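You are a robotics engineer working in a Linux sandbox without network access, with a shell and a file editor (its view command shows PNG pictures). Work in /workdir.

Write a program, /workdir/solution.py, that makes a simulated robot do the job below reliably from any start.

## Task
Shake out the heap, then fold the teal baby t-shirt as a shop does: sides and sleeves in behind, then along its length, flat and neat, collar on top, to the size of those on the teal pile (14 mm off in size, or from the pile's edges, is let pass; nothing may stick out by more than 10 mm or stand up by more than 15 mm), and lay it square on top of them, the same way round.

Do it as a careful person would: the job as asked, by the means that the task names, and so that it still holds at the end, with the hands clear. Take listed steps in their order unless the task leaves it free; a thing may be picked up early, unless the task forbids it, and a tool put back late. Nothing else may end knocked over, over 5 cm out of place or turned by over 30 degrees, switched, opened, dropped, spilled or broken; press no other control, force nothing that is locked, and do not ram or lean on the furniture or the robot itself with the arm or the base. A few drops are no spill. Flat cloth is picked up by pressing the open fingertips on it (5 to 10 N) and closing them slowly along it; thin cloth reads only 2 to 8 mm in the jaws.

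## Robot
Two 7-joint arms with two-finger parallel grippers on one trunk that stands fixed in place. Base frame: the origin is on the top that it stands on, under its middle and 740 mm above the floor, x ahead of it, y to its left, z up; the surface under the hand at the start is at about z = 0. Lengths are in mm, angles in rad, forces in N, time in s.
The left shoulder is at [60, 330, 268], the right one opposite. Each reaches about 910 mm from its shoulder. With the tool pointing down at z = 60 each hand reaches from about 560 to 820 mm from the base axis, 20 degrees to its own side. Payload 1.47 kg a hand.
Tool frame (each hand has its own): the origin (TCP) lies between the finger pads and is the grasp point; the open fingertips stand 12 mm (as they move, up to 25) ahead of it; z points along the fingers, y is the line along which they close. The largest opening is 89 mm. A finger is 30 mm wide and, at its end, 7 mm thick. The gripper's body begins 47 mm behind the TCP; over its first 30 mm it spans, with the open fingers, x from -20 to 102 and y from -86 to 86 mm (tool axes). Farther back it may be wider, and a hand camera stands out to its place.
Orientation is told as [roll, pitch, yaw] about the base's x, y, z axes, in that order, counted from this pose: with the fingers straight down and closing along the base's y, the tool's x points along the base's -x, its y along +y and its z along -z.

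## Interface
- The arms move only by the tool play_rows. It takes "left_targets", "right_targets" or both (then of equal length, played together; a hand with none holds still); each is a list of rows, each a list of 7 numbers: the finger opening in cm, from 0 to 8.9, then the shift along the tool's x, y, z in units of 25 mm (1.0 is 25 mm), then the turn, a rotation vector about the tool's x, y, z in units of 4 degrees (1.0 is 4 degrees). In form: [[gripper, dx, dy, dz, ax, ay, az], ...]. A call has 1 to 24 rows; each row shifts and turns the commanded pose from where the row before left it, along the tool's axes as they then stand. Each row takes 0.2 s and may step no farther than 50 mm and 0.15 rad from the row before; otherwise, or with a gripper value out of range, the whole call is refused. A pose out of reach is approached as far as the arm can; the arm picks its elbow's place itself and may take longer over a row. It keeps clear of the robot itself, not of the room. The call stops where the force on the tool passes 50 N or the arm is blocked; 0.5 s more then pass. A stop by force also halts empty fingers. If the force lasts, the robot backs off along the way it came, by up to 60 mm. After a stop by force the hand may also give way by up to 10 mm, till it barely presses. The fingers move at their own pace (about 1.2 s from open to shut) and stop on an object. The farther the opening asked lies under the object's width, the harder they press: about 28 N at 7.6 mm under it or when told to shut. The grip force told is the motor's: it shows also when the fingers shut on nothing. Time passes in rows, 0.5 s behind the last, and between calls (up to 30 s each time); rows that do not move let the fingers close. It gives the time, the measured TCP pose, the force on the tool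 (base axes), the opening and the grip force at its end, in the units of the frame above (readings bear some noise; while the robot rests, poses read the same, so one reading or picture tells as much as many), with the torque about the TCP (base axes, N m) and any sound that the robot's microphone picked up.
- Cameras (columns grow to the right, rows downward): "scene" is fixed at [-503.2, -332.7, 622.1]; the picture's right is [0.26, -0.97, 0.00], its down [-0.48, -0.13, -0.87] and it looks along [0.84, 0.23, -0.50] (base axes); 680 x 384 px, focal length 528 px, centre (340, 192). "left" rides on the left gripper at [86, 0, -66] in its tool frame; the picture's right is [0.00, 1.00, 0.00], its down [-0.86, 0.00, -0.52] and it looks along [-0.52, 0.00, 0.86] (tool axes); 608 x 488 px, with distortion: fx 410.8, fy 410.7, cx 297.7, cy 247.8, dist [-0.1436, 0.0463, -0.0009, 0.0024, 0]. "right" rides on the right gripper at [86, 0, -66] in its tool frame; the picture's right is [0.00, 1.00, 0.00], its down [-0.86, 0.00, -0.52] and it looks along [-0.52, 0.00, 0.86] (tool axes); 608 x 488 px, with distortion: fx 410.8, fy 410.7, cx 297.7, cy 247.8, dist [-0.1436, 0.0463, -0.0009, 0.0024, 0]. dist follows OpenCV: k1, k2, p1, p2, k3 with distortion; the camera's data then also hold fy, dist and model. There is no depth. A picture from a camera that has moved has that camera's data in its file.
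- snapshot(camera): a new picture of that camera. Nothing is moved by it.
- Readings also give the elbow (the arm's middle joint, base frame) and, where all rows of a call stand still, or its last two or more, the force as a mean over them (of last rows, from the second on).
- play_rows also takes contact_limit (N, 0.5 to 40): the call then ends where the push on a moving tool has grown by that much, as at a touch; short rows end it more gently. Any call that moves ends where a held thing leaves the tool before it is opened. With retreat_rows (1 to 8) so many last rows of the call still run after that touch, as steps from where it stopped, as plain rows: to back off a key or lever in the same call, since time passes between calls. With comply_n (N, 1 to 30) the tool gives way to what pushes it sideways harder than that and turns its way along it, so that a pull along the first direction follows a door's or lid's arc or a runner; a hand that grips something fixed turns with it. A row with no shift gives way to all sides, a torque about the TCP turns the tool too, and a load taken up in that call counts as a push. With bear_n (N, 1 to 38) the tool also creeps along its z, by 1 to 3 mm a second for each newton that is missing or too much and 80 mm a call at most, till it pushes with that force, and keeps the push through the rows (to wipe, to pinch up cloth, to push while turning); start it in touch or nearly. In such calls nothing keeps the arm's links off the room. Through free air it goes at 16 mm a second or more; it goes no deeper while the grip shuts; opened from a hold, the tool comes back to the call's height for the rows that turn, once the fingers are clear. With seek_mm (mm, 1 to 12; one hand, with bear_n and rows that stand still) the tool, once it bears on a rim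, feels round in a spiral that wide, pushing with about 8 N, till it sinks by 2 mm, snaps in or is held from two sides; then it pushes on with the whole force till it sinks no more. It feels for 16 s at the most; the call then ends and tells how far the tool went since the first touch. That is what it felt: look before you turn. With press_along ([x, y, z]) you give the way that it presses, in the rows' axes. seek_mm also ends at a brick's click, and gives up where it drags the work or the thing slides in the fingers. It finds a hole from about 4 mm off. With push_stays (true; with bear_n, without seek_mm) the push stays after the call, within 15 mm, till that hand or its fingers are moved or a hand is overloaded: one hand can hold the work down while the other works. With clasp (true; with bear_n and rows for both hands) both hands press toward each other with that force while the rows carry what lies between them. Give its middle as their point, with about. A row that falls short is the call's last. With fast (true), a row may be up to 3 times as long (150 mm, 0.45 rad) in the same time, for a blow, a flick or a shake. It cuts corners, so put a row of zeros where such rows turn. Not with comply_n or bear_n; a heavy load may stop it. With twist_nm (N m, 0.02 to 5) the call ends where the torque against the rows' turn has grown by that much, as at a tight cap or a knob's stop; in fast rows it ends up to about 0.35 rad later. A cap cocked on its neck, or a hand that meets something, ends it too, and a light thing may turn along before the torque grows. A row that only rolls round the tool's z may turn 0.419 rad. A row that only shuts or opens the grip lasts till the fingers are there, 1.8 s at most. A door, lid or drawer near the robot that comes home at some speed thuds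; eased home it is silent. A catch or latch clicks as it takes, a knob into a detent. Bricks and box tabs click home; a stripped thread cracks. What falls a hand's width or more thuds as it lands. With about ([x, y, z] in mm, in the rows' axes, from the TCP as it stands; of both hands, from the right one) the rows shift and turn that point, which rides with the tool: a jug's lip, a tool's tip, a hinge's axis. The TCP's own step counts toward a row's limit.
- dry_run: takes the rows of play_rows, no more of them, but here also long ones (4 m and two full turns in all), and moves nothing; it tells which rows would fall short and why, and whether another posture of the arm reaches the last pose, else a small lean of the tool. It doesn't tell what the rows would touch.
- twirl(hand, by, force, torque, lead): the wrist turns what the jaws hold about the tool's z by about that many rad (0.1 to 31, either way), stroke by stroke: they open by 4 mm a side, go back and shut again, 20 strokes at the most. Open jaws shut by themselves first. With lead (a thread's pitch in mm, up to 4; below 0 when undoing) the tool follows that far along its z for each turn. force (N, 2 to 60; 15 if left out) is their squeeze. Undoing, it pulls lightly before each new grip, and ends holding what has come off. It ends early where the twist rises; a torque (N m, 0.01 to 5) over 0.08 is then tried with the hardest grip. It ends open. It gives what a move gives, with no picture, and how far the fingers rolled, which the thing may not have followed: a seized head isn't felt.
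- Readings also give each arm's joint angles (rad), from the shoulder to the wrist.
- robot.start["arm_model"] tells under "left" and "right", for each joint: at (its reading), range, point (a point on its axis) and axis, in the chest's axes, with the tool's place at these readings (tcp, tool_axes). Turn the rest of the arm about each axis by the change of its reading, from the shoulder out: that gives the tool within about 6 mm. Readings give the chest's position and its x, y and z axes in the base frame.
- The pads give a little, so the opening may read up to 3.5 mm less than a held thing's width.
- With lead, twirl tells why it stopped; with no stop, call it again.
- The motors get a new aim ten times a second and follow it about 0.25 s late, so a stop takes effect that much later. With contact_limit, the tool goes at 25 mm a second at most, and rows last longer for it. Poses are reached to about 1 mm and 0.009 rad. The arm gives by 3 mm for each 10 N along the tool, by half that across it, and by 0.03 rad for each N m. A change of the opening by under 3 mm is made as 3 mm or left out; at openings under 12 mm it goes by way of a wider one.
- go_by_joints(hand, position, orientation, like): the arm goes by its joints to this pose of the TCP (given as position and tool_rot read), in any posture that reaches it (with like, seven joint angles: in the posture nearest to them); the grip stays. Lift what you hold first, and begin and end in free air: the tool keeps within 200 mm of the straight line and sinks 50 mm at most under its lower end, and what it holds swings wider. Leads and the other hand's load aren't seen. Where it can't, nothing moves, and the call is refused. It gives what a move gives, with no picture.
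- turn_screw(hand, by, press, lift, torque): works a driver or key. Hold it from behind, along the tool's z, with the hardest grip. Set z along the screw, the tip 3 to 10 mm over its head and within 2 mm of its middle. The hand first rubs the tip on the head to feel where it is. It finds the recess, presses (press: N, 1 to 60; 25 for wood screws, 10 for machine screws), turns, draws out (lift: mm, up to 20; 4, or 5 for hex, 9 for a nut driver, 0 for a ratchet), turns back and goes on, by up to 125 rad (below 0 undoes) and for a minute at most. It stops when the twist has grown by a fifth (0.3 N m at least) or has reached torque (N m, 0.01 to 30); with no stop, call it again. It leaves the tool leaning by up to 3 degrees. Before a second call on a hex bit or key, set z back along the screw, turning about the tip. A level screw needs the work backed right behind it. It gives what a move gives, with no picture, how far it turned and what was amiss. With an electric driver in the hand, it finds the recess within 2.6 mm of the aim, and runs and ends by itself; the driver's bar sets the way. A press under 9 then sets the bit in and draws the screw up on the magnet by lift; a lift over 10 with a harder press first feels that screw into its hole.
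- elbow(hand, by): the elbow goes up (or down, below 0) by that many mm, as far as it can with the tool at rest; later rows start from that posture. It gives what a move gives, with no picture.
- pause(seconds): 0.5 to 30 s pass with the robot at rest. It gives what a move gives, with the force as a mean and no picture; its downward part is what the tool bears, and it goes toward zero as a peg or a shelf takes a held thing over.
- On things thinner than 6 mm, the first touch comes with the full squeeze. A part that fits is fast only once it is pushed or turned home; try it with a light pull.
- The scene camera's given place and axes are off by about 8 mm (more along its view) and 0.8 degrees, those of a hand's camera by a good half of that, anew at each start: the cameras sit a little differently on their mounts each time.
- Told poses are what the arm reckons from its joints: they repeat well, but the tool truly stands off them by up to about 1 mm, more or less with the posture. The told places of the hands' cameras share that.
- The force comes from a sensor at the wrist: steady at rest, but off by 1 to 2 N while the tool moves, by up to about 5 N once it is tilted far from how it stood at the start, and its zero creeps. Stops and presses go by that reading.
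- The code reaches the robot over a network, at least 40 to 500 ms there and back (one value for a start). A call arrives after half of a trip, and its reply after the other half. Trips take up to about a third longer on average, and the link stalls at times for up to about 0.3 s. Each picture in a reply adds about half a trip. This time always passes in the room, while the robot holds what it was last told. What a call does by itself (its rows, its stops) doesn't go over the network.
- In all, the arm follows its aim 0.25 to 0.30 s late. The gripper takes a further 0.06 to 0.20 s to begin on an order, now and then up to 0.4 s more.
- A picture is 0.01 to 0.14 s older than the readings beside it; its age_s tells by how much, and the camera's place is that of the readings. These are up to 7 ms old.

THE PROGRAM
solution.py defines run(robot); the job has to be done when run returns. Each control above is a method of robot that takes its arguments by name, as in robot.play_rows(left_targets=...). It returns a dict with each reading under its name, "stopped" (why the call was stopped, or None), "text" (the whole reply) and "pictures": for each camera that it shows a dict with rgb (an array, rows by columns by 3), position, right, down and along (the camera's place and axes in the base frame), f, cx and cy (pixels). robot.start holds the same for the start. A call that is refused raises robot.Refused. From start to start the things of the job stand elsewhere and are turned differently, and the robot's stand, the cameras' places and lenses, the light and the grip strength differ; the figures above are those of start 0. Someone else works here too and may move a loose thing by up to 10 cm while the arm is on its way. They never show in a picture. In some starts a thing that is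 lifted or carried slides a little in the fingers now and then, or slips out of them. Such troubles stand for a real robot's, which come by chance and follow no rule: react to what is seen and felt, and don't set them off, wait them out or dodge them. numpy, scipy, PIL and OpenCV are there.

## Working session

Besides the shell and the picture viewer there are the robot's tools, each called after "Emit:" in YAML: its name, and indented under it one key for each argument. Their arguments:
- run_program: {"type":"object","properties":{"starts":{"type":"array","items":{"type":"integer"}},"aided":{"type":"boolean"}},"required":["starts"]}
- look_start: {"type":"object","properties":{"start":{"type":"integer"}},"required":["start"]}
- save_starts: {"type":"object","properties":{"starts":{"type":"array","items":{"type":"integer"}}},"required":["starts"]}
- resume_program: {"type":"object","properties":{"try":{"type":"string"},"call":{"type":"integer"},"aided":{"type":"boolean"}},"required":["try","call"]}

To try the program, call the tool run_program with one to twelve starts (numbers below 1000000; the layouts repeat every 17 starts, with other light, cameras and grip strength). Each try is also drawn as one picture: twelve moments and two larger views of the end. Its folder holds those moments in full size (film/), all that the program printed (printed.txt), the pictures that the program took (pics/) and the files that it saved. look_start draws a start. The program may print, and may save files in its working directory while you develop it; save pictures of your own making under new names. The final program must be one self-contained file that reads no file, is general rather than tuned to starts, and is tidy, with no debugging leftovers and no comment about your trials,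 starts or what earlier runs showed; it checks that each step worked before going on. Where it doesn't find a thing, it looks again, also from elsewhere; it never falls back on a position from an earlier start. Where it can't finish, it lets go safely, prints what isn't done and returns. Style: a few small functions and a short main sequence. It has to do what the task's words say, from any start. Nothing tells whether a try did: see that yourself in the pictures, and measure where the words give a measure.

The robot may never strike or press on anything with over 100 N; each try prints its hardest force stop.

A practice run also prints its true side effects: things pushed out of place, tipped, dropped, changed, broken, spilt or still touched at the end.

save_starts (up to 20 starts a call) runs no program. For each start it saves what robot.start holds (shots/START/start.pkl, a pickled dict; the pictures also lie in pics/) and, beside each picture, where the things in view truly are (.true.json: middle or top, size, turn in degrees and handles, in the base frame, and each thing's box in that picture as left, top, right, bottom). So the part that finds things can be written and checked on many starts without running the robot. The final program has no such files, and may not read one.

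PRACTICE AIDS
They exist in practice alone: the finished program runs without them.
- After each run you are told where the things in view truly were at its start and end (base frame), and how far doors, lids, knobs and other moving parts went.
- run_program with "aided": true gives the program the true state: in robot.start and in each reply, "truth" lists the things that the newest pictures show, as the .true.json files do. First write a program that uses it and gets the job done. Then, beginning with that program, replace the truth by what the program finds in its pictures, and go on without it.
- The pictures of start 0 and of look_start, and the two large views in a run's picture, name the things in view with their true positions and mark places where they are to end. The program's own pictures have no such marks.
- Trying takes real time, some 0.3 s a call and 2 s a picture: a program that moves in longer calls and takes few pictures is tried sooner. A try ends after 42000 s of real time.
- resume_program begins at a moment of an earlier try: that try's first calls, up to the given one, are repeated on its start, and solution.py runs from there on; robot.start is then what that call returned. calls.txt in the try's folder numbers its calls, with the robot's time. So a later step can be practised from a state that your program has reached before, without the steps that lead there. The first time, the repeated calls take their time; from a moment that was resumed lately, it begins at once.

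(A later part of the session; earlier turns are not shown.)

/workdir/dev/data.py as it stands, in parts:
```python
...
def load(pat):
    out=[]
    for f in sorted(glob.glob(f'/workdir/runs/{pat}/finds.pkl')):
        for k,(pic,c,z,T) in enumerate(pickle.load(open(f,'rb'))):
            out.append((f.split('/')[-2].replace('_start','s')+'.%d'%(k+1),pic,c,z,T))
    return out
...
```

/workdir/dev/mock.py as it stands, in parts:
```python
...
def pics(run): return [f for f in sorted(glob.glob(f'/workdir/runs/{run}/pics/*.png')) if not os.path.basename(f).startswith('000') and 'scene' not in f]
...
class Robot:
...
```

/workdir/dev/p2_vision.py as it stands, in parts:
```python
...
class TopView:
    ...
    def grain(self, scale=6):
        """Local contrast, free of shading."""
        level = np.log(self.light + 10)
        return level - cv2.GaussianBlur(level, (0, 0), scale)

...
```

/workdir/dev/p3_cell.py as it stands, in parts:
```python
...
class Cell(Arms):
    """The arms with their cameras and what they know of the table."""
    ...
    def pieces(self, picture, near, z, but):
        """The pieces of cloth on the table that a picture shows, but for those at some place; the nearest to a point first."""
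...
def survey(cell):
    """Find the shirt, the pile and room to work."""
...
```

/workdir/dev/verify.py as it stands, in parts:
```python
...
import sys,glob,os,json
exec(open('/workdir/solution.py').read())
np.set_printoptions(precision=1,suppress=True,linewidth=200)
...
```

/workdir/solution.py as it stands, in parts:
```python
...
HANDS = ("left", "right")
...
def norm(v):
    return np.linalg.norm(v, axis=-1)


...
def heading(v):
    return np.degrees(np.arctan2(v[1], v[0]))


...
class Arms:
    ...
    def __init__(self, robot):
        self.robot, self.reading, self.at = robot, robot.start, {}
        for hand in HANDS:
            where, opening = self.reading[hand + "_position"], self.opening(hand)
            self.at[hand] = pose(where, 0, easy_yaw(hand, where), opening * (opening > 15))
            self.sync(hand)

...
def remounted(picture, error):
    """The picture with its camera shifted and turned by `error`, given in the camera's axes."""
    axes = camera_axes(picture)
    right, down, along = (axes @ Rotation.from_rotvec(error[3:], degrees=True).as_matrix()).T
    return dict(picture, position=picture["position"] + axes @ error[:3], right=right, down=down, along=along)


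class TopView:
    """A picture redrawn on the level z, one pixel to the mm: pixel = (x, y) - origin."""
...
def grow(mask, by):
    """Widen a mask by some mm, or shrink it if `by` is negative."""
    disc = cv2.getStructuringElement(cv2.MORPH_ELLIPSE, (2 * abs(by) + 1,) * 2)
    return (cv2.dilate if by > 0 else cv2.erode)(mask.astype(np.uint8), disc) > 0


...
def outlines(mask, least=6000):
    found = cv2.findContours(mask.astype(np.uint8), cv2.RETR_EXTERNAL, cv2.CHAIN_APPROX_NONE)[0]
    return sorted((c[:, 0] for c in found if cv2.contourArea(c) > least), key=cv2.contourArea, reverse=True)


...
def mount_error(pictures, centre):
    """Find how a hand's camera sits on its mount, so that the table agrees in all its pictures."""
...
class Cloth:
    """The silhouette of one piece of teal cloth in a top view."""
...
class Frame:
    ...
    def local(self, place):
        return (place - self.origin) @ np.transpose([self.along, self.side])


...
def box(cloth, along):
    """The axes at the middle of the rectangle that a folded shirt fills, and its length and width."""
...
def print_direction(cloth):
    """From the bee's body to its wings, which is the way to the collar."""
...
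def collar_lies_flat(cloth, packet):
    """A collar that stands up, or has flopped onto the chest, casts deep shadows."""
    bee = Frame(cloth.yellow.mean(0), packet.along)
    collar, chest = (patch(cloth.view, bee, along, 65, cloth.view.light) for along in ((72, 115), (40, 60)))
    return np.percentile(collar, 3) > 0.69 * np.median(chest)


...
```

View /workdir/tmp/t.png

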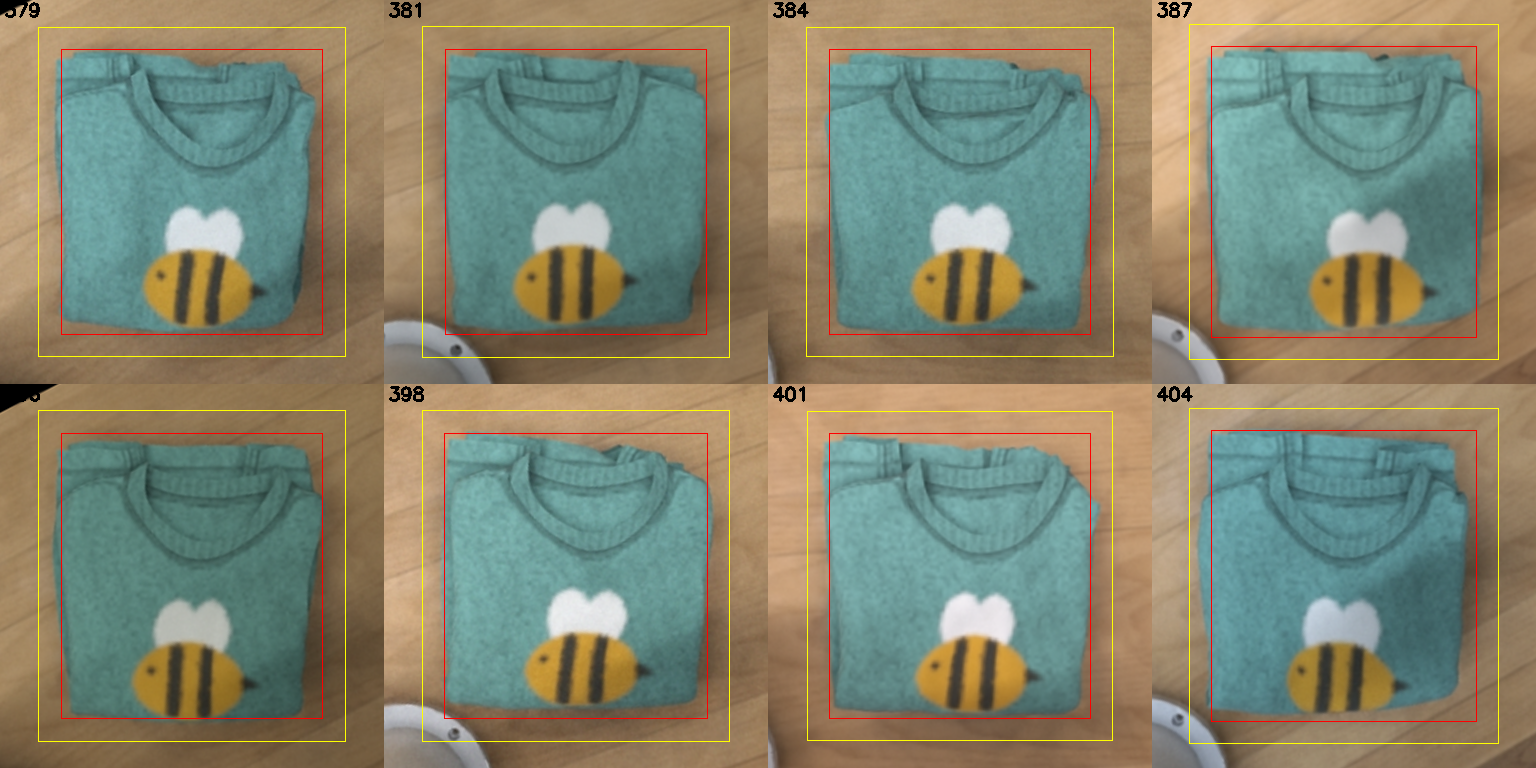

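```bash
cd /workdir; cat > dev/t_hem.py <<'EOF'
import sys,glob,os,json
exec(open('/workdir/solution.py').read())
np.set_printoptions(precision=1,suppress=True,linewidth=200)
def loadpic(f):
    j=json.load(open(f[:-4]+'.json')); p={k:(np.array(v) if isinstance(v,list) else v) for k,v in j.items()}
    p['rgb']=cv2.imread(f)[...,::-1]; return p
def cloth_of(pic,c,z):
    v=TopView(pic,c,z,(200,200))
    return min([Cloth(v,k) for k in outlines(grow(grow(v.teal,2),-2))],key=lambda k:norm(k.centre-c))
num=lambda f:int(os.path.basename(f).split('_')[0])
ims=[]
for d in sorted(sum([glob.glob(f'/workdir/runs/{a}*') for a in sys.argv[1:]],[])):
  try:
    A=sorted(glob.glob(d+'/pics/*t.png'),key=num)[2:]
    err={h:mount_error([loadpic(f) for f in A if h in f][:4],np.array([260,y])) for h,y in zip(HANDS,(150,-350))}
    L=lambda f: remounted(loadpic(f),err['left' if 'left' in f else 'right'])
    out=[]
    for f in A[8:]:
        pos=np.array(json.load(open(f[:-4]+'.json'))['position'])
        try:
            if abs(pos[2]-330)<8 and pos[1]>-250:
                c=cloth_of(L(f),pos[:2],12); fr,sz=box(c,print_direction(c))
                out.append('%d:[%.0f %.0f hem %.0f%s]'%(num(f),*sz,sz[0]/2-fr.local(c.yellow.mean(0))[0]-139,'' if collar_lies_flat(c,fr) else ' C') if abs(heading(fr.along))<18 else '(%.0f)'%(sz[0]/2-fr.local(c.yellow.mean(0))[0]-139))
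            elif abs(pos[2]-400)<8 and pos[1]<-400:
                c=cloth_of(L(f),pos[:2],49); fr,sz=box(c,print_direction(c)); bee=cloth_of(L(f),pos[:2],59).yellow.mean(0)
                out.append('PILE %d:[%.0f %.0f hem %.0f]'%(num(f),*sz,sz[0]/2-fr.local(c.yellow.mean(0))[0]-139))
        except Exception as e: out.append('?')
    print(d[-3:],*out)
  except Exception as e: print(d[-8:],'ERR',repr(e))
EOF
python3 dev/t_hem.py 054 056
```

```text
374 (3) 184:[171 158 hem 2 C] 199:[170 159 hem 1 C] 213:[171 160 hem 1 C] 227:[171 161 hem 1] PILE 334:[171 163 hem 1] PILE 439:[172 162 hem 0] (5) 775:[176 157 hem 6] PILE 837:[173 160 hem 4]
375 (-5) 181:[168 150 hem -5] PILE 252:[172 165 hem 1] PILE 275:[172 165 hem 1] PILE 297:[172 164 hem 0]
377 (12) 192:[178 152 hem 13] 206:[177 153 hem 13] 218:[177 153 hem 12] PILE 255:[179 167 hem 16]
378 (8) 190:[180 154 hem 10 C] 204:[179 155 hem 9] PILE 256:[172 167 hem 5]
380 (10) 193:[173 157 hem 9] PILE 249:[175 163 hem 13]
382 (1) 178:[169 156 hem 4] PILE 271:[171 169 hem 7] PILE 292:[172 169 hem 8] PILE 312:[171 170 hem 7] PILE 332:[173 171 hem 8] (8) 601:[173 149 hem 7] PILE 702:[175 166 hem 12] PILE 751:[176 167 hem 12] PILE 825:[176 166 hem 12] PILE 860:[176 165 hem 11]
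383 (6) 182:[171 150 hem 7] PILE 249:[170 165 hem 6]
385 (9) 183:[172 154 hem 10] PILE 277:[175 166 hem 11]
386 (5) 186:[174 161 hem 8] PILE 252:[170 164 hem 4]
388 (5) 182:[170 156 hem 5] PILE 249:[171 163 hem 6]
389 (-2) 182:[168 156 hem -3] PILE 247:[168 164 hem -4] PILE 267:[168 162 hem -3]
390 (-1) 189:[170 151 hem 1] PILE 269:[172 165 hem 4]
376
379 (3) 209:[170 148 hem 3] PILE 317:[175 158 hem 10]
381 (-0) 182:[170 159 hem 0 C] 197:[171 159 hem 1] PILE 271:[174 166 hem 5] PILE 303:[175 164 hem 7]
384 (8) 193:[175 150 hem 8] PILE 300:[174 165 hem 6]
387 (6) 190:[175 159 hem 7] PILE 251:[175 175 hem 11] PILE 272:[177 172 hem 14]
396 (2) 194:[173 151 hem 5] PILE 301:[174 169 hem 6] PILE 349:[174 171 hem 7] PILE 369:[175 167 hem 9] PILE 389:[175 165 hem 8] (9) 640:[173 151 hem 10] PILE 743:[175 167 hem 12] PILE 802:[176 165 hem 13]
398 (6) 197:[171 158 hem 4] PILE 245:[171 167 hem 7]
401 (7) 625:[171 154 hem 7 C] 638:[171 155 hem 7] PILE 741:[172 166 hem 9] PILE 840:[171 164 hem 8]
404 (12) 196:[177 156 hem 14] 211:[177 157 hem 14] 225:[178 156 hem 14] 239:[176 157 hem 12] PILE 317:[176 169 hem 16] PILE 339:[176 169 hem 15] (13) 529:[177 164 hem 14] 542:[175 164 hem 13] 556:[175 164 hem 13] PILE 629:[176 169 hem 16] PILE 674:[177 166 hem 16] PILE 706:[176 167 hem 16] PILE 724:[177 166 hem 17]
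```

```bash
cd /workdir; cat > dev/l2.py <<'EOF'
import sys,glob,os,json
exec(''.join(open(f).read() for f in sorted(glob.glob('/workdir/dev/p[1-7]_*.py'))))
np.set_printoptions(precision=1,suppress=True,linewidth=200)
sys.path.insert(0,'/workdir/dev')
import mock
from mock import loadpic,pics
def log(*a,**k): pass
def show(im): return np.ascontiguousarray(im.transpose(1,0,2)[::-1,::-1])
def surveyed(run='056_start376',first=0):
    cell=Cell(mock.Robot(2,pics(run)[first:]))
    try: survey(cell)
    except Setback as e: print(e)
    return cell
EOF
python3 - <<'EOF'
exec(open('/workdir/dev/l2.py').read())
cell=surveyed(); print(cell.pile_at,cell.shirt_at,cell.mount)
P=pics('056_start376')[:8]
V=[TopView(remounted(loadpic(f),cell.mount['left' if 'left' in f else 'right']),cell.MAP_CENTRE,2,cell.MAP_HALF) for f in P]
im=V[7].rgb.copy()
for k in (0,6,1,5): im=np.where((im.sum(2)==0)[...,None],V[k].rgb,im)
im=np.ascontiguousarray(im)
cv2.drawContours(im,cv2.findContours((cell.room>0).astype(np.uint8),cv2.RETR_LIST,1)[0],-1,(255,0,0),2)
r=np.repeat(np.clip(cell.room*2+100,0,255).astype(np.uint8)[...,None],3,2)
cv2.imwrite('/workdir/tmp/t.png',np.vstack([show(im),show(r)[::2]])[...,::-1])
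c=cell.pieces(V[7].picture,cell.pile_at,20,None)[0]; f,s=box(c,print_direction(c)); print(f.origin,heading(f.along),s,c.whole)
EOF
```

```text
there is no room between the two arms to spread the shirt
[  44.  -182.9] [ 73.9 147.3] {'left': array([-1.3, -0.1, -0.8, -0.2, -0.2, -0. ]), 'right': array([-1.7,  1. , -0.3, -0.2, -0.1,  0.2])}
[  51.8 -174. ] 11.304533176001911 [185.2 161.9] True
```

View /workdir/tmp/t.png

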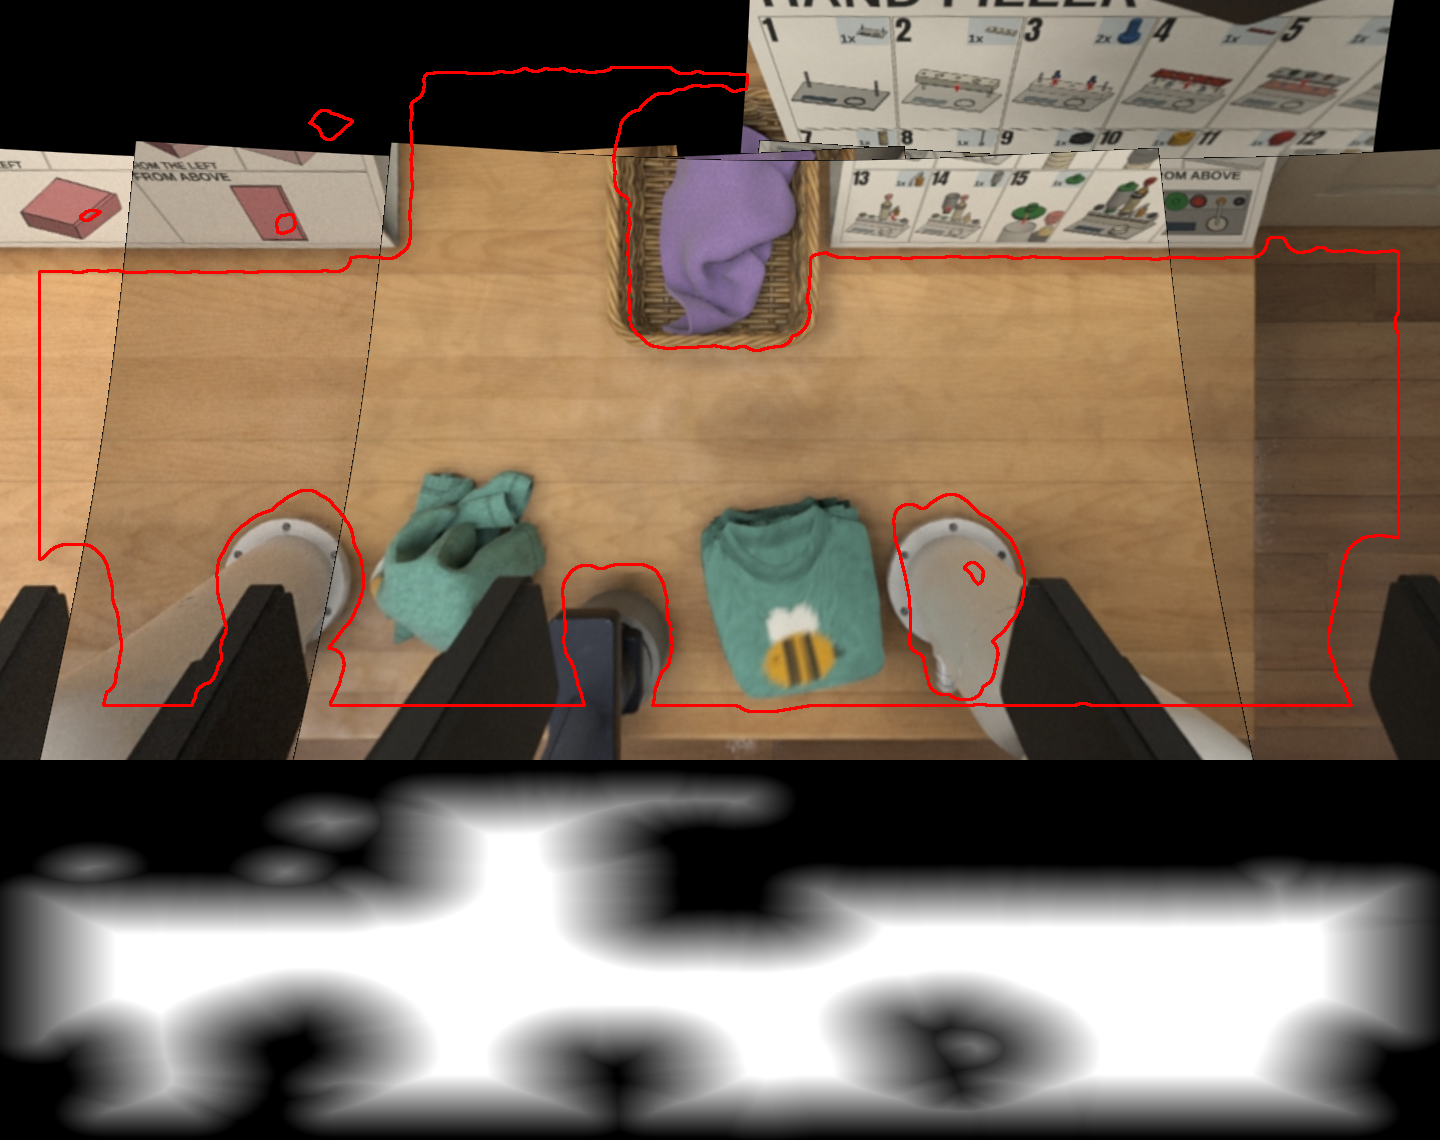

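```bash
cd /workdir; mkdir -p dev/old/v17; cp dev/p?_*.py dev/m16.py dev/old/v17/; ls dev/p?_*; cat dev/build.sh dev/final.sh dev/ed.py dev/m16.py dev/x6.py dev/sum.sh; grep -n "log(" dev/p?_*.py | cut -c1-170; ls dev/*debug* dev/dbg* 2>/dev/null
```

```text
dev/p1_motion.py
dev/p2_vision.py
dev/p3_cell.py
dev/p4_unfold.py
dev/p5_fold.py
dev/p6_stack.py
dev/p7_main.py
#!/bin/bash
# build.sh main.py  -> debug build
cd /workdir/dev; cat p[1-8]_*.py dbg.py "$@" > ../solution.py; python3 -c "import ast;ast.parse(open('/workdir/solution.py').read())"
python3 /workdir/dev/names.py
#!/bin/bash
# final.sh -> tidy solution.py
cd /workdir/dev; cat p[1-8]_*.py | grep -vE '^\s*(log|truth_now|judge|draw_relief|check_time|save_cell)\(' > ../solution.py; python3 names.py; wc -l ../solution.py
def ed(f,*pairs):
    s=open('/workdir/dev/'+f).read()
    for a,b in pairs:
        if isinstance(a,tuple):
            i=s.index(a[0]); j=s.index(a[1],i) if a[1] else len(s); s=s[:i]+b+s[j:]
        else:
            assert s.count(a)==1,(f,s.count(a),a)
            s=s.replace(a,b)
    open('/workdir/dev/'+f,'w').write(s)
UNTIL = 1500
def check_time(c): pass
UNTIL = 1e9
import re, glob, os
def resumed(robot, pattern="0[34]*"):
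    t = robot.start["time_s"]
    best = []
    for f in glob.glob("/workdir/runs/%s_start*/log.txt" % pattern):
        if not os.path.exists(f.replace("log.txt", "cell.pkl")): continue
        text = open(f).read()
        for m in re.finditer(r"  mv t=(\S+) .*r cmd(\[.*?\]) got(\[.*?\]).*\n", text):
            if abs(float(m[1]) - t) < 4 and norm(np.array(eval(m[3])) - robot.start["right_position"]) < 2.5:
                best.append((abs(float(m[1]) - t), f, m.end(), text))
    _, f, at, text = min(best)
    cell = Cell(robot)
    cell.__dict__.update(pickle.load(open(f.replace("log.txt", "cell.pkl"), "rb")))
    cell.room = cell.room.astype(float)
    m = re.search(r"^pile \[(.*?)\] (\S+) \[(.*?)\] (\S+)", text, re.M)
    cell.pile_top = float(m[4])
    name = f.split("/")[-2]
    NAME.append(name)
    count = "/workdir/tmp/count_" + name
    n = int(open(count).read()) if os.path.exists(count) else 0
    try: open(count, "w").write(str(n + 1))
    except OSError as e: print("no count", e)
    print(name, "variant", n)
    return cell, Frame(np.array(m[1].split(), float), direction(float(m[2]))), np.array(m[3].split(), float), text[:at], text[at:], n
def staged(cell, size):
    cloth, packet, s = find_packet(cell)
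    bee = Frame(cloth.yellow.mean(0), packet.along)
    collar, chest = (patch(cloth.view, bee, along, 65, cloth.view.light) for along in ((72, 115), (40, 60)))
    print("size", (s - size).round(), "hem shows", (s[0] / 2 - packet.local(cloth.yellow.mean(0))[0] - PRINT_TO_COLLAR).round(), "collar", round(np.percentile(collar, 3) / np.median(chest), 2), "top", TRUTH.get("top_z"), packet.origin.round())
    return cloth, packet, s
def release_test(cell, size, n):
    way = direction(cell.at["left"][3] - 90)
    way *= -np.sign(way[0])
    cell.shirt_at = (cell.at["left"][:2] + cell.at["right"][:2]) / 2 - 35 * way
    cell.release(HANDS, 26 * way)
    try: finished_packet(cell, size)
    except Setback as e: print(e)
    staged(cell, size)
def drag_test(cell, pile, size, before, n):
    hand = "right"
    F = pickle.load(open("/workdir/runs/%s/finds.pkl" % NAME[0], "rb"))
    picture = [f[0] for f in F if norm(f[1] - pile.origin) < 30 and f[2] == cell.pile_top - 20][0]
    side = leading_side(cell, pile); way = side * pile.side
    width = size[1] + float(re.findall(r"staged \[\s*\S+\s+(\S+?)\s*\]", before)[-1])
    held, yaw = width / 2 - 34, cell.at[hand][3]
    ramp = [(-116, 87, 12), (-71, 90, 14), (-41, 90, 20), (-10, 59, 28), (16, 14, 35)]
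    track = np.array([pose(pile.origin + (held + a) * way, cell.pile_top + z, yaw, 0, l * way) for a, z, l in ramp])
    global drag_plan
    drag_plan = lambda *a: {hand: track}
    cell.pinch = lambda *a: None
    carry = cell.carry
    cell.carry = lambda plan, **k: None if k.get("last") == -4 else carry(plan, **k)
    pic = [f for f in F if f[2] == 12][-1]
    view = TopView(pic[0], pic[1], 12, (280, 280))
    cloth = min([Cloth(view, k) for k in outlines(grow(grow(view.teal, 2), -2))], key=lambda k: norm(k.centre - pic[1]))
    packet = box(cloth, print_direction(cloth))[0]
    face = patch(TopView(pic[0], packet.origin, 22), packet, (-65, 65), 65)
    pile = lay_on_pile(cell, None, 0, picture, pile, size)
    try: neaten(cell, face, pile, size)
    except Setback as e: print(e)
NAME = []
WATCH = False
def run(robot):
    cell, pile, size, before, after, n = resumed(robot)
    if after.startswith("T drag1"):
        drag_test(cell, pile, size, before, n)
    else:
        release_test(cell, size, n)
#!/bin/bash
# sum.sh RUN : course of each start
cd /workdir; for d in $(ls -d runs/$1_start* | sort -t t -k3 -n); do echo "== ${d#*start}"; awk '/^  mv t=/{split($2,a,"=");t=a[2]} /^(WAY|FLAT|UNDO|SWEEP|DONE|TUCK)/{printf "%s; ", $0} /SETBACK|REFUSED/{printf "[%s t=%s]\n", substr($0,1,110), t} /^strip/{s=substr($0,1,17)} /^hem at/{printf "\n   %s %s ", s, substr($0,1,18)} /^(staged|collar)/{printf "%s ", $0} /^ON PILE/{printf "\n   %s ", $0} /^RELIEF/{printf "%s ", $NF}' $d/log.txt; echo; done
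dev/p2_vision.py:52:        level = np.log(self.light + 10)
dev/p3_cell.py:122:        log("  assign least %.0f" % least, {h: t[0, :4].round().tolist() for h, t in plan.items()})
dev/p3_cell.py:199:    log("pieces", [(p.round().tolist(), cv2.contourArea(h), round(cv2.contourArea(h) / np.prod(cv2.minAreaRect(h)[1]), 2), round(cv2.contourArea(c) / n
dev/p4_unfold.py:121:        log("sleeves", np.abs(np.percentile(body.local(cloth.outline)[:, 1], [0, 100])).round(), round(misfit), round(fit_pattern(cloth, body)[1]), "
dev/p4_unfold.py:126:        log("WAY", name)
dev/p4_unfold.py:135:            log("  SETBACK", trouble)
dev/p5_fold.py:57:    log("strip", size.round(), frame.origin.round(), [np.round(edges(cloth, frame, at)).astype(int).tolist() for at in range(10, 310, 40)])
dev/p5_fold.py:70:    log("edges", [np.round(edges(cloth, frame, at)).astype(int).tolist() for at in range(10, 310, 40)])
dev/p5_fold.py:115:    log("hem at", hem.round(), frame.place(hem).round())
dev/p5_fold.py:127:        log("packet", packet.origin.round(), round(heading(packet.along)), size.round())
dev/p5_fold.py:139:    log("collar", round(np.percentile(collar, 3) / np.median(chest), 2))
dev/p5_fold.py:159:        log("staged", (size - wanted).round(), "bee", (hem_shows + PRINT_TO_COLLAR).round())
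dev/p5_fold.py:165:            log("SWEEP")
dev/p6_stack.py:55:    log("PILE SHIFT", pile.local(now.origin).round(), round(wrap(heading(now.along) - heading(pile.along))), round(likeness, 2))
dev/p6_stack.py:103:        log("RELIEF", np.percentile(points[:, 2], [10, 50, 90, 99.5]).round(), pile.local(at).round(), "true", TRUTH.get("top_z", 0) - 40)
dev/p6_stack.py:126:    log("TUCK", at.round())
dev/p6_stack.py:140:        log("ON PILE", pile.local(now.origin).round(), round(turn), round(likeness, 2), "beyond", overhang.ravel().round())
dev/p7_main.py:7:    log("survey", cell.shirt_at, cell.pile_at, cell.spot)
dev/p7_main.py:10:        log("UNDO")
dev/p7_main.py:13:    log("pile", pile.origin.round(), round(heading(pile.along)), size.round(), cell.pile_top)
dev/p7_main.py:15:    log("FLAT")
dev/p7_main.py:20:    log("DONE")
dev/p7_main.py:32:            log("ROUND SETBACK", repr(trouble), traceback.format_exc() * (not isinstance(trouble, Setback)))
dev/dbg.py
```

```bash
cd /workdir; cat dev/dbg.py; cat dev/p7_main.py; sed -n 150,225p dev/p3_cell.py | grep -n "" | sed -n 1,5p; grep -n "^def \|^class " dev/p3_cell.py dev/p6_stack.py
```

```text
# ---- debugging wrappers (development only)
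import time, pickle
LOG = open("log.txt", "w")
T0 = time.time()
def log(*a):
    print(*a, file=LOG, flush=True)
_move = Arms.move
LAST = [0, 0]
def _logged(self, paths, step=45.0, **o):
    try:
        _move(self, paths, step, **o)
    except Setback as e:
        log("  SETBACK", e, "|", self.reading["text"][:900].replace("\n", " "), self.reading["left_joint angles"], self.reading["right_joint angles"])
        raise
    finally:
        r = self.reading
        if r["time_s"] - LAST[0] > 8 and LAST[1] < 2:
            LAST[1] += 1
            log("  SLOW", r["text"].replace("\n", " ")[420:1300])
        LAST[0] = r["time_s"]
        log("  mv t=%.1f real=%.0f" % (r["time_s"], time.time() - T0), *["%s cmd%s got%s yaw%.0f w%.1f F%s" % (h[0], np.round(np.atleast_2d(paths[h])[-1]).astype(int).tolist(), np.round(r[h + "_position"]).astype(int).tolist(), np.degrees(r[h + "_tool_rot"][2]), r[h + "_gripper_width"], np.round(r[h + "_ft_force"]).astype(int).tolist()) for h in paths], r["stopped"] or "")
Arms.move = _logged
COUNT = [0]
TRUTH = {}
_picture = Cell.picture
def _pic(self, hand):
    r = self.robot.snapshot(camera=hand)
    t = r.get("truth")
    for x in (t["things"] if isinstance(t, dict) else t or []):
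        if x["name"].startswith("teal"):
            TRUTH.update(x)
            log("   truth", np.array(x["own_corners"]).astype(int).tolist(), [int(v) for v in x["neck"]], x["lies_open"], "top", x["top_z"], "corners", np.array(x["corners"]).astype(int).tolist())
    piles = [(np.array(x["centre"]).astype(int).tolist(), int(x["yaw"] + 90)) for x in (t["things"] if isinstance(t, dict) else t or []) if x["name"].startswith("folded")]
    if piles and piles != TRUTH.get("piles"):
        TRUTH["piles"] = piles
        log("   piles", sorted(piles, key=lambda p: -p[0][2]))
    return remounted(r["pictures"][hand], self.mount[hand])
Cell.picture = _pic
def _refusals(robot):
    go = robot.go_by_joints
    def wrapped(**k):
        try:
            return go(**k)
        except robot.Refused as e:
            log("  REFUSED", k["hand"], np.round(k["position"]), np.round(k["orientation"], 2), str(e)[:200])
            raise
    return wrapped
def draw(cloth, tag="", marks=(), lines=(), half=260):
    v = cloth.view
    im = v.rgb[..., ::-1].copy()
    for l in lines:
        cv2.polylines(im, [np.round(np.array(l) - v.origin).astype(np.int32)], True, (255, 0, 255), 1)
    for m in marks:
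        cv2.circle(im, tuple(int(c) for c in np.round(m - v.origin)), 4, (0, 0, 255), 1)
    c = np.round(cloth.centre - v.origin).astype(int)
    im = cv2.getRectSubPix(im, (2 * half, 2 * half), (float(c[0]), float(c[1])))
    COUNT[0] += 1
    cv2.imwrite("o%02d_%s.png" % (COUNT[0], tag), im.transpose(1, 0, 2)[::-1, ::-1])
def side_shot(cell, hand, tag):
    COUNT[0] += 1
    cv2.imwrite("o%02d_%s.png" % (COUNT[0], tag), cell.picture(hand)["rgb"][::-1, ::-1, ::-1])
SAVED = []
_find = Cell.find
def _found(self, near, z, height, *a):
    c = _find(self, near, z, height, *a)
    SAVED.append((c.view.picture, c.centre, z, dict(TRUTH)))
    pickle.dump(SAVED, open("finds.pkl", "wb"))
    f, mis = fit_body(c)
    log("find", COUNT[0] + 1, c.centre.round(), c.area, "whole" if c.whole else "CUT", "up" if c.face_up else "", "hem None misfit", round(mis, 1))
    draw(c, "t%.0f" % self.reading["time_s"], [c.outline[i] for i, _, _ in c.corners()], [f.place(PATTERN)] if mis < 12 else [])
    return c
Cell.find = _found
STARTS = [[374.7, -462.1, 355.7], [433.7, -445.7, 295.3], [462.0, 34.8, 275.1], [413.5, -484.4, 287.4], [360.6, -529.4, 347.4], [367.0, -525.1, 308.3], [325.5, -423.1, 366.8], [390.4, -531.2, 339.7], [371.1, -453.5, 341.2], [383.0, -513.5, 352.3], [363.3, -536.4, 328.1], [394.2, -505.4, 332.9], [353.3, -486.7, 363.5], [356.9, -532.2, 320.0], [419.4, -484.4, 324.4], [379.1, -401.7, 312.0], [415.4, -470.9, 286.8]]
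def oblique(cell, at, z):
    """side view from the right hand"""
    yaw = 90 if at[1] > -200 else 270
    p = np.array([min(max(at[0], 275), 280), at[1] + (-150 if yaw == 90 else 170)])
    cell.travel({"right": pose(p, z + 83 + 30 * (yaw == 270), wrist_yaw("right", p, yaw), OPEN, -15 * direction(yaw))})
    side_shot(cell, "right", "side")

def draw_relief(r, floor):
    col = cv2.applyColorMap(np.clip((r.height - floor) * 6, 0, 255).astype(np.uint8), cv2.COLORMAP_JET); col[~r.sure] = 0
    COUNT[0] += 1
    cv2.imwrite("o%02d_h.png" % COUNT[0], cv2.resize(col, (520, 520)).transpose(1, 0, 2)[::-1, ::-1])
    SAVED.extend((p, r.origin + 130, floor, dict(TRUTH)) for p in r.pictures)
    pickle.dump(SAVED, open("finds.pkl", "wb"))
_swing = Arms.swing
def _swung(self, hand, goal):
    t = self.reading["time_s"]
    if not hasattr(self, "_wrapped"):
        self._wrapped = True
        try: self.robot.go_by_joints = _refusals(self.robot)
        except Exception as e: log("no wrap", e)
    try:
        _swing(self, hand, goal)
    finally:
        r = self.reading
        LAST[0] = r["time_s"]
        log("  mv swing %s %s dt%.1f J%s" % (hand, goal.round().astype(int).tolist(), r["time_s"] - t, np.round(r[hand + "_joint angles"], 1).tolist()), r["stopped"] or "")
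Arms.swing = _swung
def truth_now(cell, tag, save=False):
    r = cell.robot.snapshot(camera="scene")
    t = r.get("truth")
    for x in (t["things"] if isinstance(t, dict) else t or []):
        if x["name"].startswith("teal"):
            log("T", tag, np.array(x["own_corners"]).astype(int).tolist(), [int(v) for v in x["neck"]], x["lies_open"], "top", x["top_z"])
    log("T   piles", sorted([(np.array(x["centre"]).astype(int).tolist(), int(x["yaw"] + 90)) for x in (t["things"] if isinstance(t, dict) else t or []) if x["name"].startswith("folded")], key=lambda p: -p[0][2]))
    if save:
        cv2.imwrite("s_%s.png" % tag, r["pictures"]["scene"]["rgb"][..., ::-1])

def judge(cell, cloth):
    """true corners of the shirt in the frame of the pile's top shirt"""
    c, a = max(TRUTH.get("piles", [([200, -550, 30], 0)]), key=lambda p: p[0][2])
    f = Frame(c[:2], direction(a))
    if "corners" in TRUTH:
        log("JUDGE corners", f.local(np.array(TRUTH["corners"])[:, :2]).round().astype(int).tolist(), "own", f.local(np.array(TRUTH["own_corners"])[:, :2]).round().astype(int).tolist(),
            "neck", f.local(np.array(TRUTH["neck"][:2])).round(), "top", TRUTH["top_z"] - 40, "pile", c, a)
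    im = TopView(cloth.view.picture, f.origin, 52, (200, 200))
    rgb = im.rgb[..., ::-1].copy()
    m = np.c_[-f.side * 0.5, -f.along * 0.5, f.place([130, 130]) - im.origin]
    rgb = cv2.warpAffine(rgb, m, (520, 520), flags=cv2.WARP_INVERSE_MAP | cv2.INTER_LINEAR)
    cv2.rectangle(rgb, (260 - 163, 260 - 178), (260 + 163, 260 + 178), (255, 0, 255), 1)
    COUNT[0] += 1
    cv2.imwrite("o%02d_judge.png" % COUNT[0], rgb)

class TimeUp(Exception): pass
def check_time(cell, spare=0):
    if cell.reading["time_s"] > UNTIL - spare: raise TimeUp
_run = run
def run(robot):
    try:
        _run(robot)
    except TimeUp:
        log("TIME UP")
    print("real", round(time.time() - T0))
import traceback
def save_cell(cell):
    pickle.dump(dict(mount=cell.mount, table=cell.table, room=cell.room.astype(np.float16), spot=cell.spot, pile_at=cell.pile_at), open("cell.pkl", "wb"))


# ---------------------------------------------------------------- the job

def fold_and_stack(cell):
    survey(cell)
    log("survey", cell.shirt_at, cell.pile_at, cell.spot)
    save_cell(cell)
    if cell.pile_top is not None:
        log("UNDO")
        undo_folds(cell)
    _, pile, size = find_pile(cell)
    log("pile", pile.origin.round(), round(heading(pile.along)), size.round(), cell.pile_top)
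    cloth, frame = spread_face_down(cell)
    log("FLAT")
    check_time(cell, 200)
    strip = fold_sides(cell, cloth, frame, size[1] - SETTLING, leading_side(cell, pile))
    fold_in_half(cell, *strip)
    stack(cell)
    log("DONE")


def run(robot):
    cell = Cell(robot)
    for _ in range(ROUNDS):
        try:
            fold_and_stack(cell)
            print("The shirt lies folded on the pile.")
            break
        except (Setback, ValueError, IndexError) as trouble:  # The last two: a picture lacks what was looked for.
            print(f"This attempt is given up: {trouble}.")
            log("ROUND SETBACK", repr(trouble), traceback.format_exc() * (not isinstance(trouble, Setback)))
            cell.let_go()
        check_time(cell)
    else:
        print("Not done: the shirt does not lie folded and square on the pile.")
    with suppress(Setback):
        cell.travel({})
1:        self.move({hand: p}, step=12)
2:        self.move({hand: moved(p, dz=-44)}, step=4, contact_limit=force)
3:
4:    def release(self, hands, way):
5:        """Open, and in rising brush the held edge out along `way`, as far as there is room."""
dev/p3_cell.py:5:def far(start, goal):
dev/p3_cell.py:9:def raised(poses, heights):
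dev/p3_cell.py:13:class Cell(Arms):
dev/p3_cell.py:170:def overview(cell):
dev/p3_cell.py:189:def survey(cell):
dev/p3_cell.py:209:def work_spot(cell):
dev/p6_stack.py:5:def find_pile(cell):
dev/p6_stack.py:15:def nearest_base(at):
dev/p6_stack.py:19:def leading_side(cell, pile):
dev/p6_stack.py:24:def drag_plan(cell, packet, width, pile, top):
dev/p6_stack.py:49:def dragged_pile(cell, hand, before, pile, side):
dev/p6_stack.py:59:def lay_on_pile(cell, packet, width, before, pile, size):
dev/p6_stack.py:83:def over_pile(cell, at, z, yaw, opening):
dev/p6_stack.py:89:def pat(cell, pile, at):
dev/p6_stack.py:95:def pat_flat(cell, pile, size):
dev/p6_stack.py:110:def push_edge(cell, goal, out, z, run):
dev/p6_stack.py:119:def tuck_in(cell, outline, pile, size):
dev/p6_stack.py:131:def neaten(cell, face, pile, size):
dev/p6_stack.py:151:def undo_folds(cell):
dev/p6_stack.py:167:def stack(cell):
```

```bash
cd /workdir; python3 - <<'EOF'
exec(open('/workdir/dev/l2.py').read())
ims=[]
for run,k,c in (('056_start376',7,(413,-100)),('056_start376',5,(413,-100)),('056_start379',5,(463,-350)),('056_start387',5,(463,-350)),('054_start386',5,(463,-350)),('054_start385',5,(463,-350))):
    f=pics(run)[k]; v=TopView(loadpic(f),np.array(c),66,(220,220))
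    rough=cv2.blur(np.abs(v.grain()),(9,9))
    w=v.seen&(v.yellowness>0.04)&(rough>0.05)&~v.teal
    ims.append(np.vstack([show(v.rgb),show(np.repeat(np.clip(rough*1500,0,255).astype(np.uint8)[...,None],3,2)),show(np.repeat(w[...,None]*np.uint8(255),3,2))]))
cv2.imwrite('/workdir/tmp/t.png',cv2.resize(np.hstack(ims)[...,::-1],None,fx=0.62,fy=0.62,interpolation=cv2.INTER_AREA))
EOF
```

```text
(no output)
```

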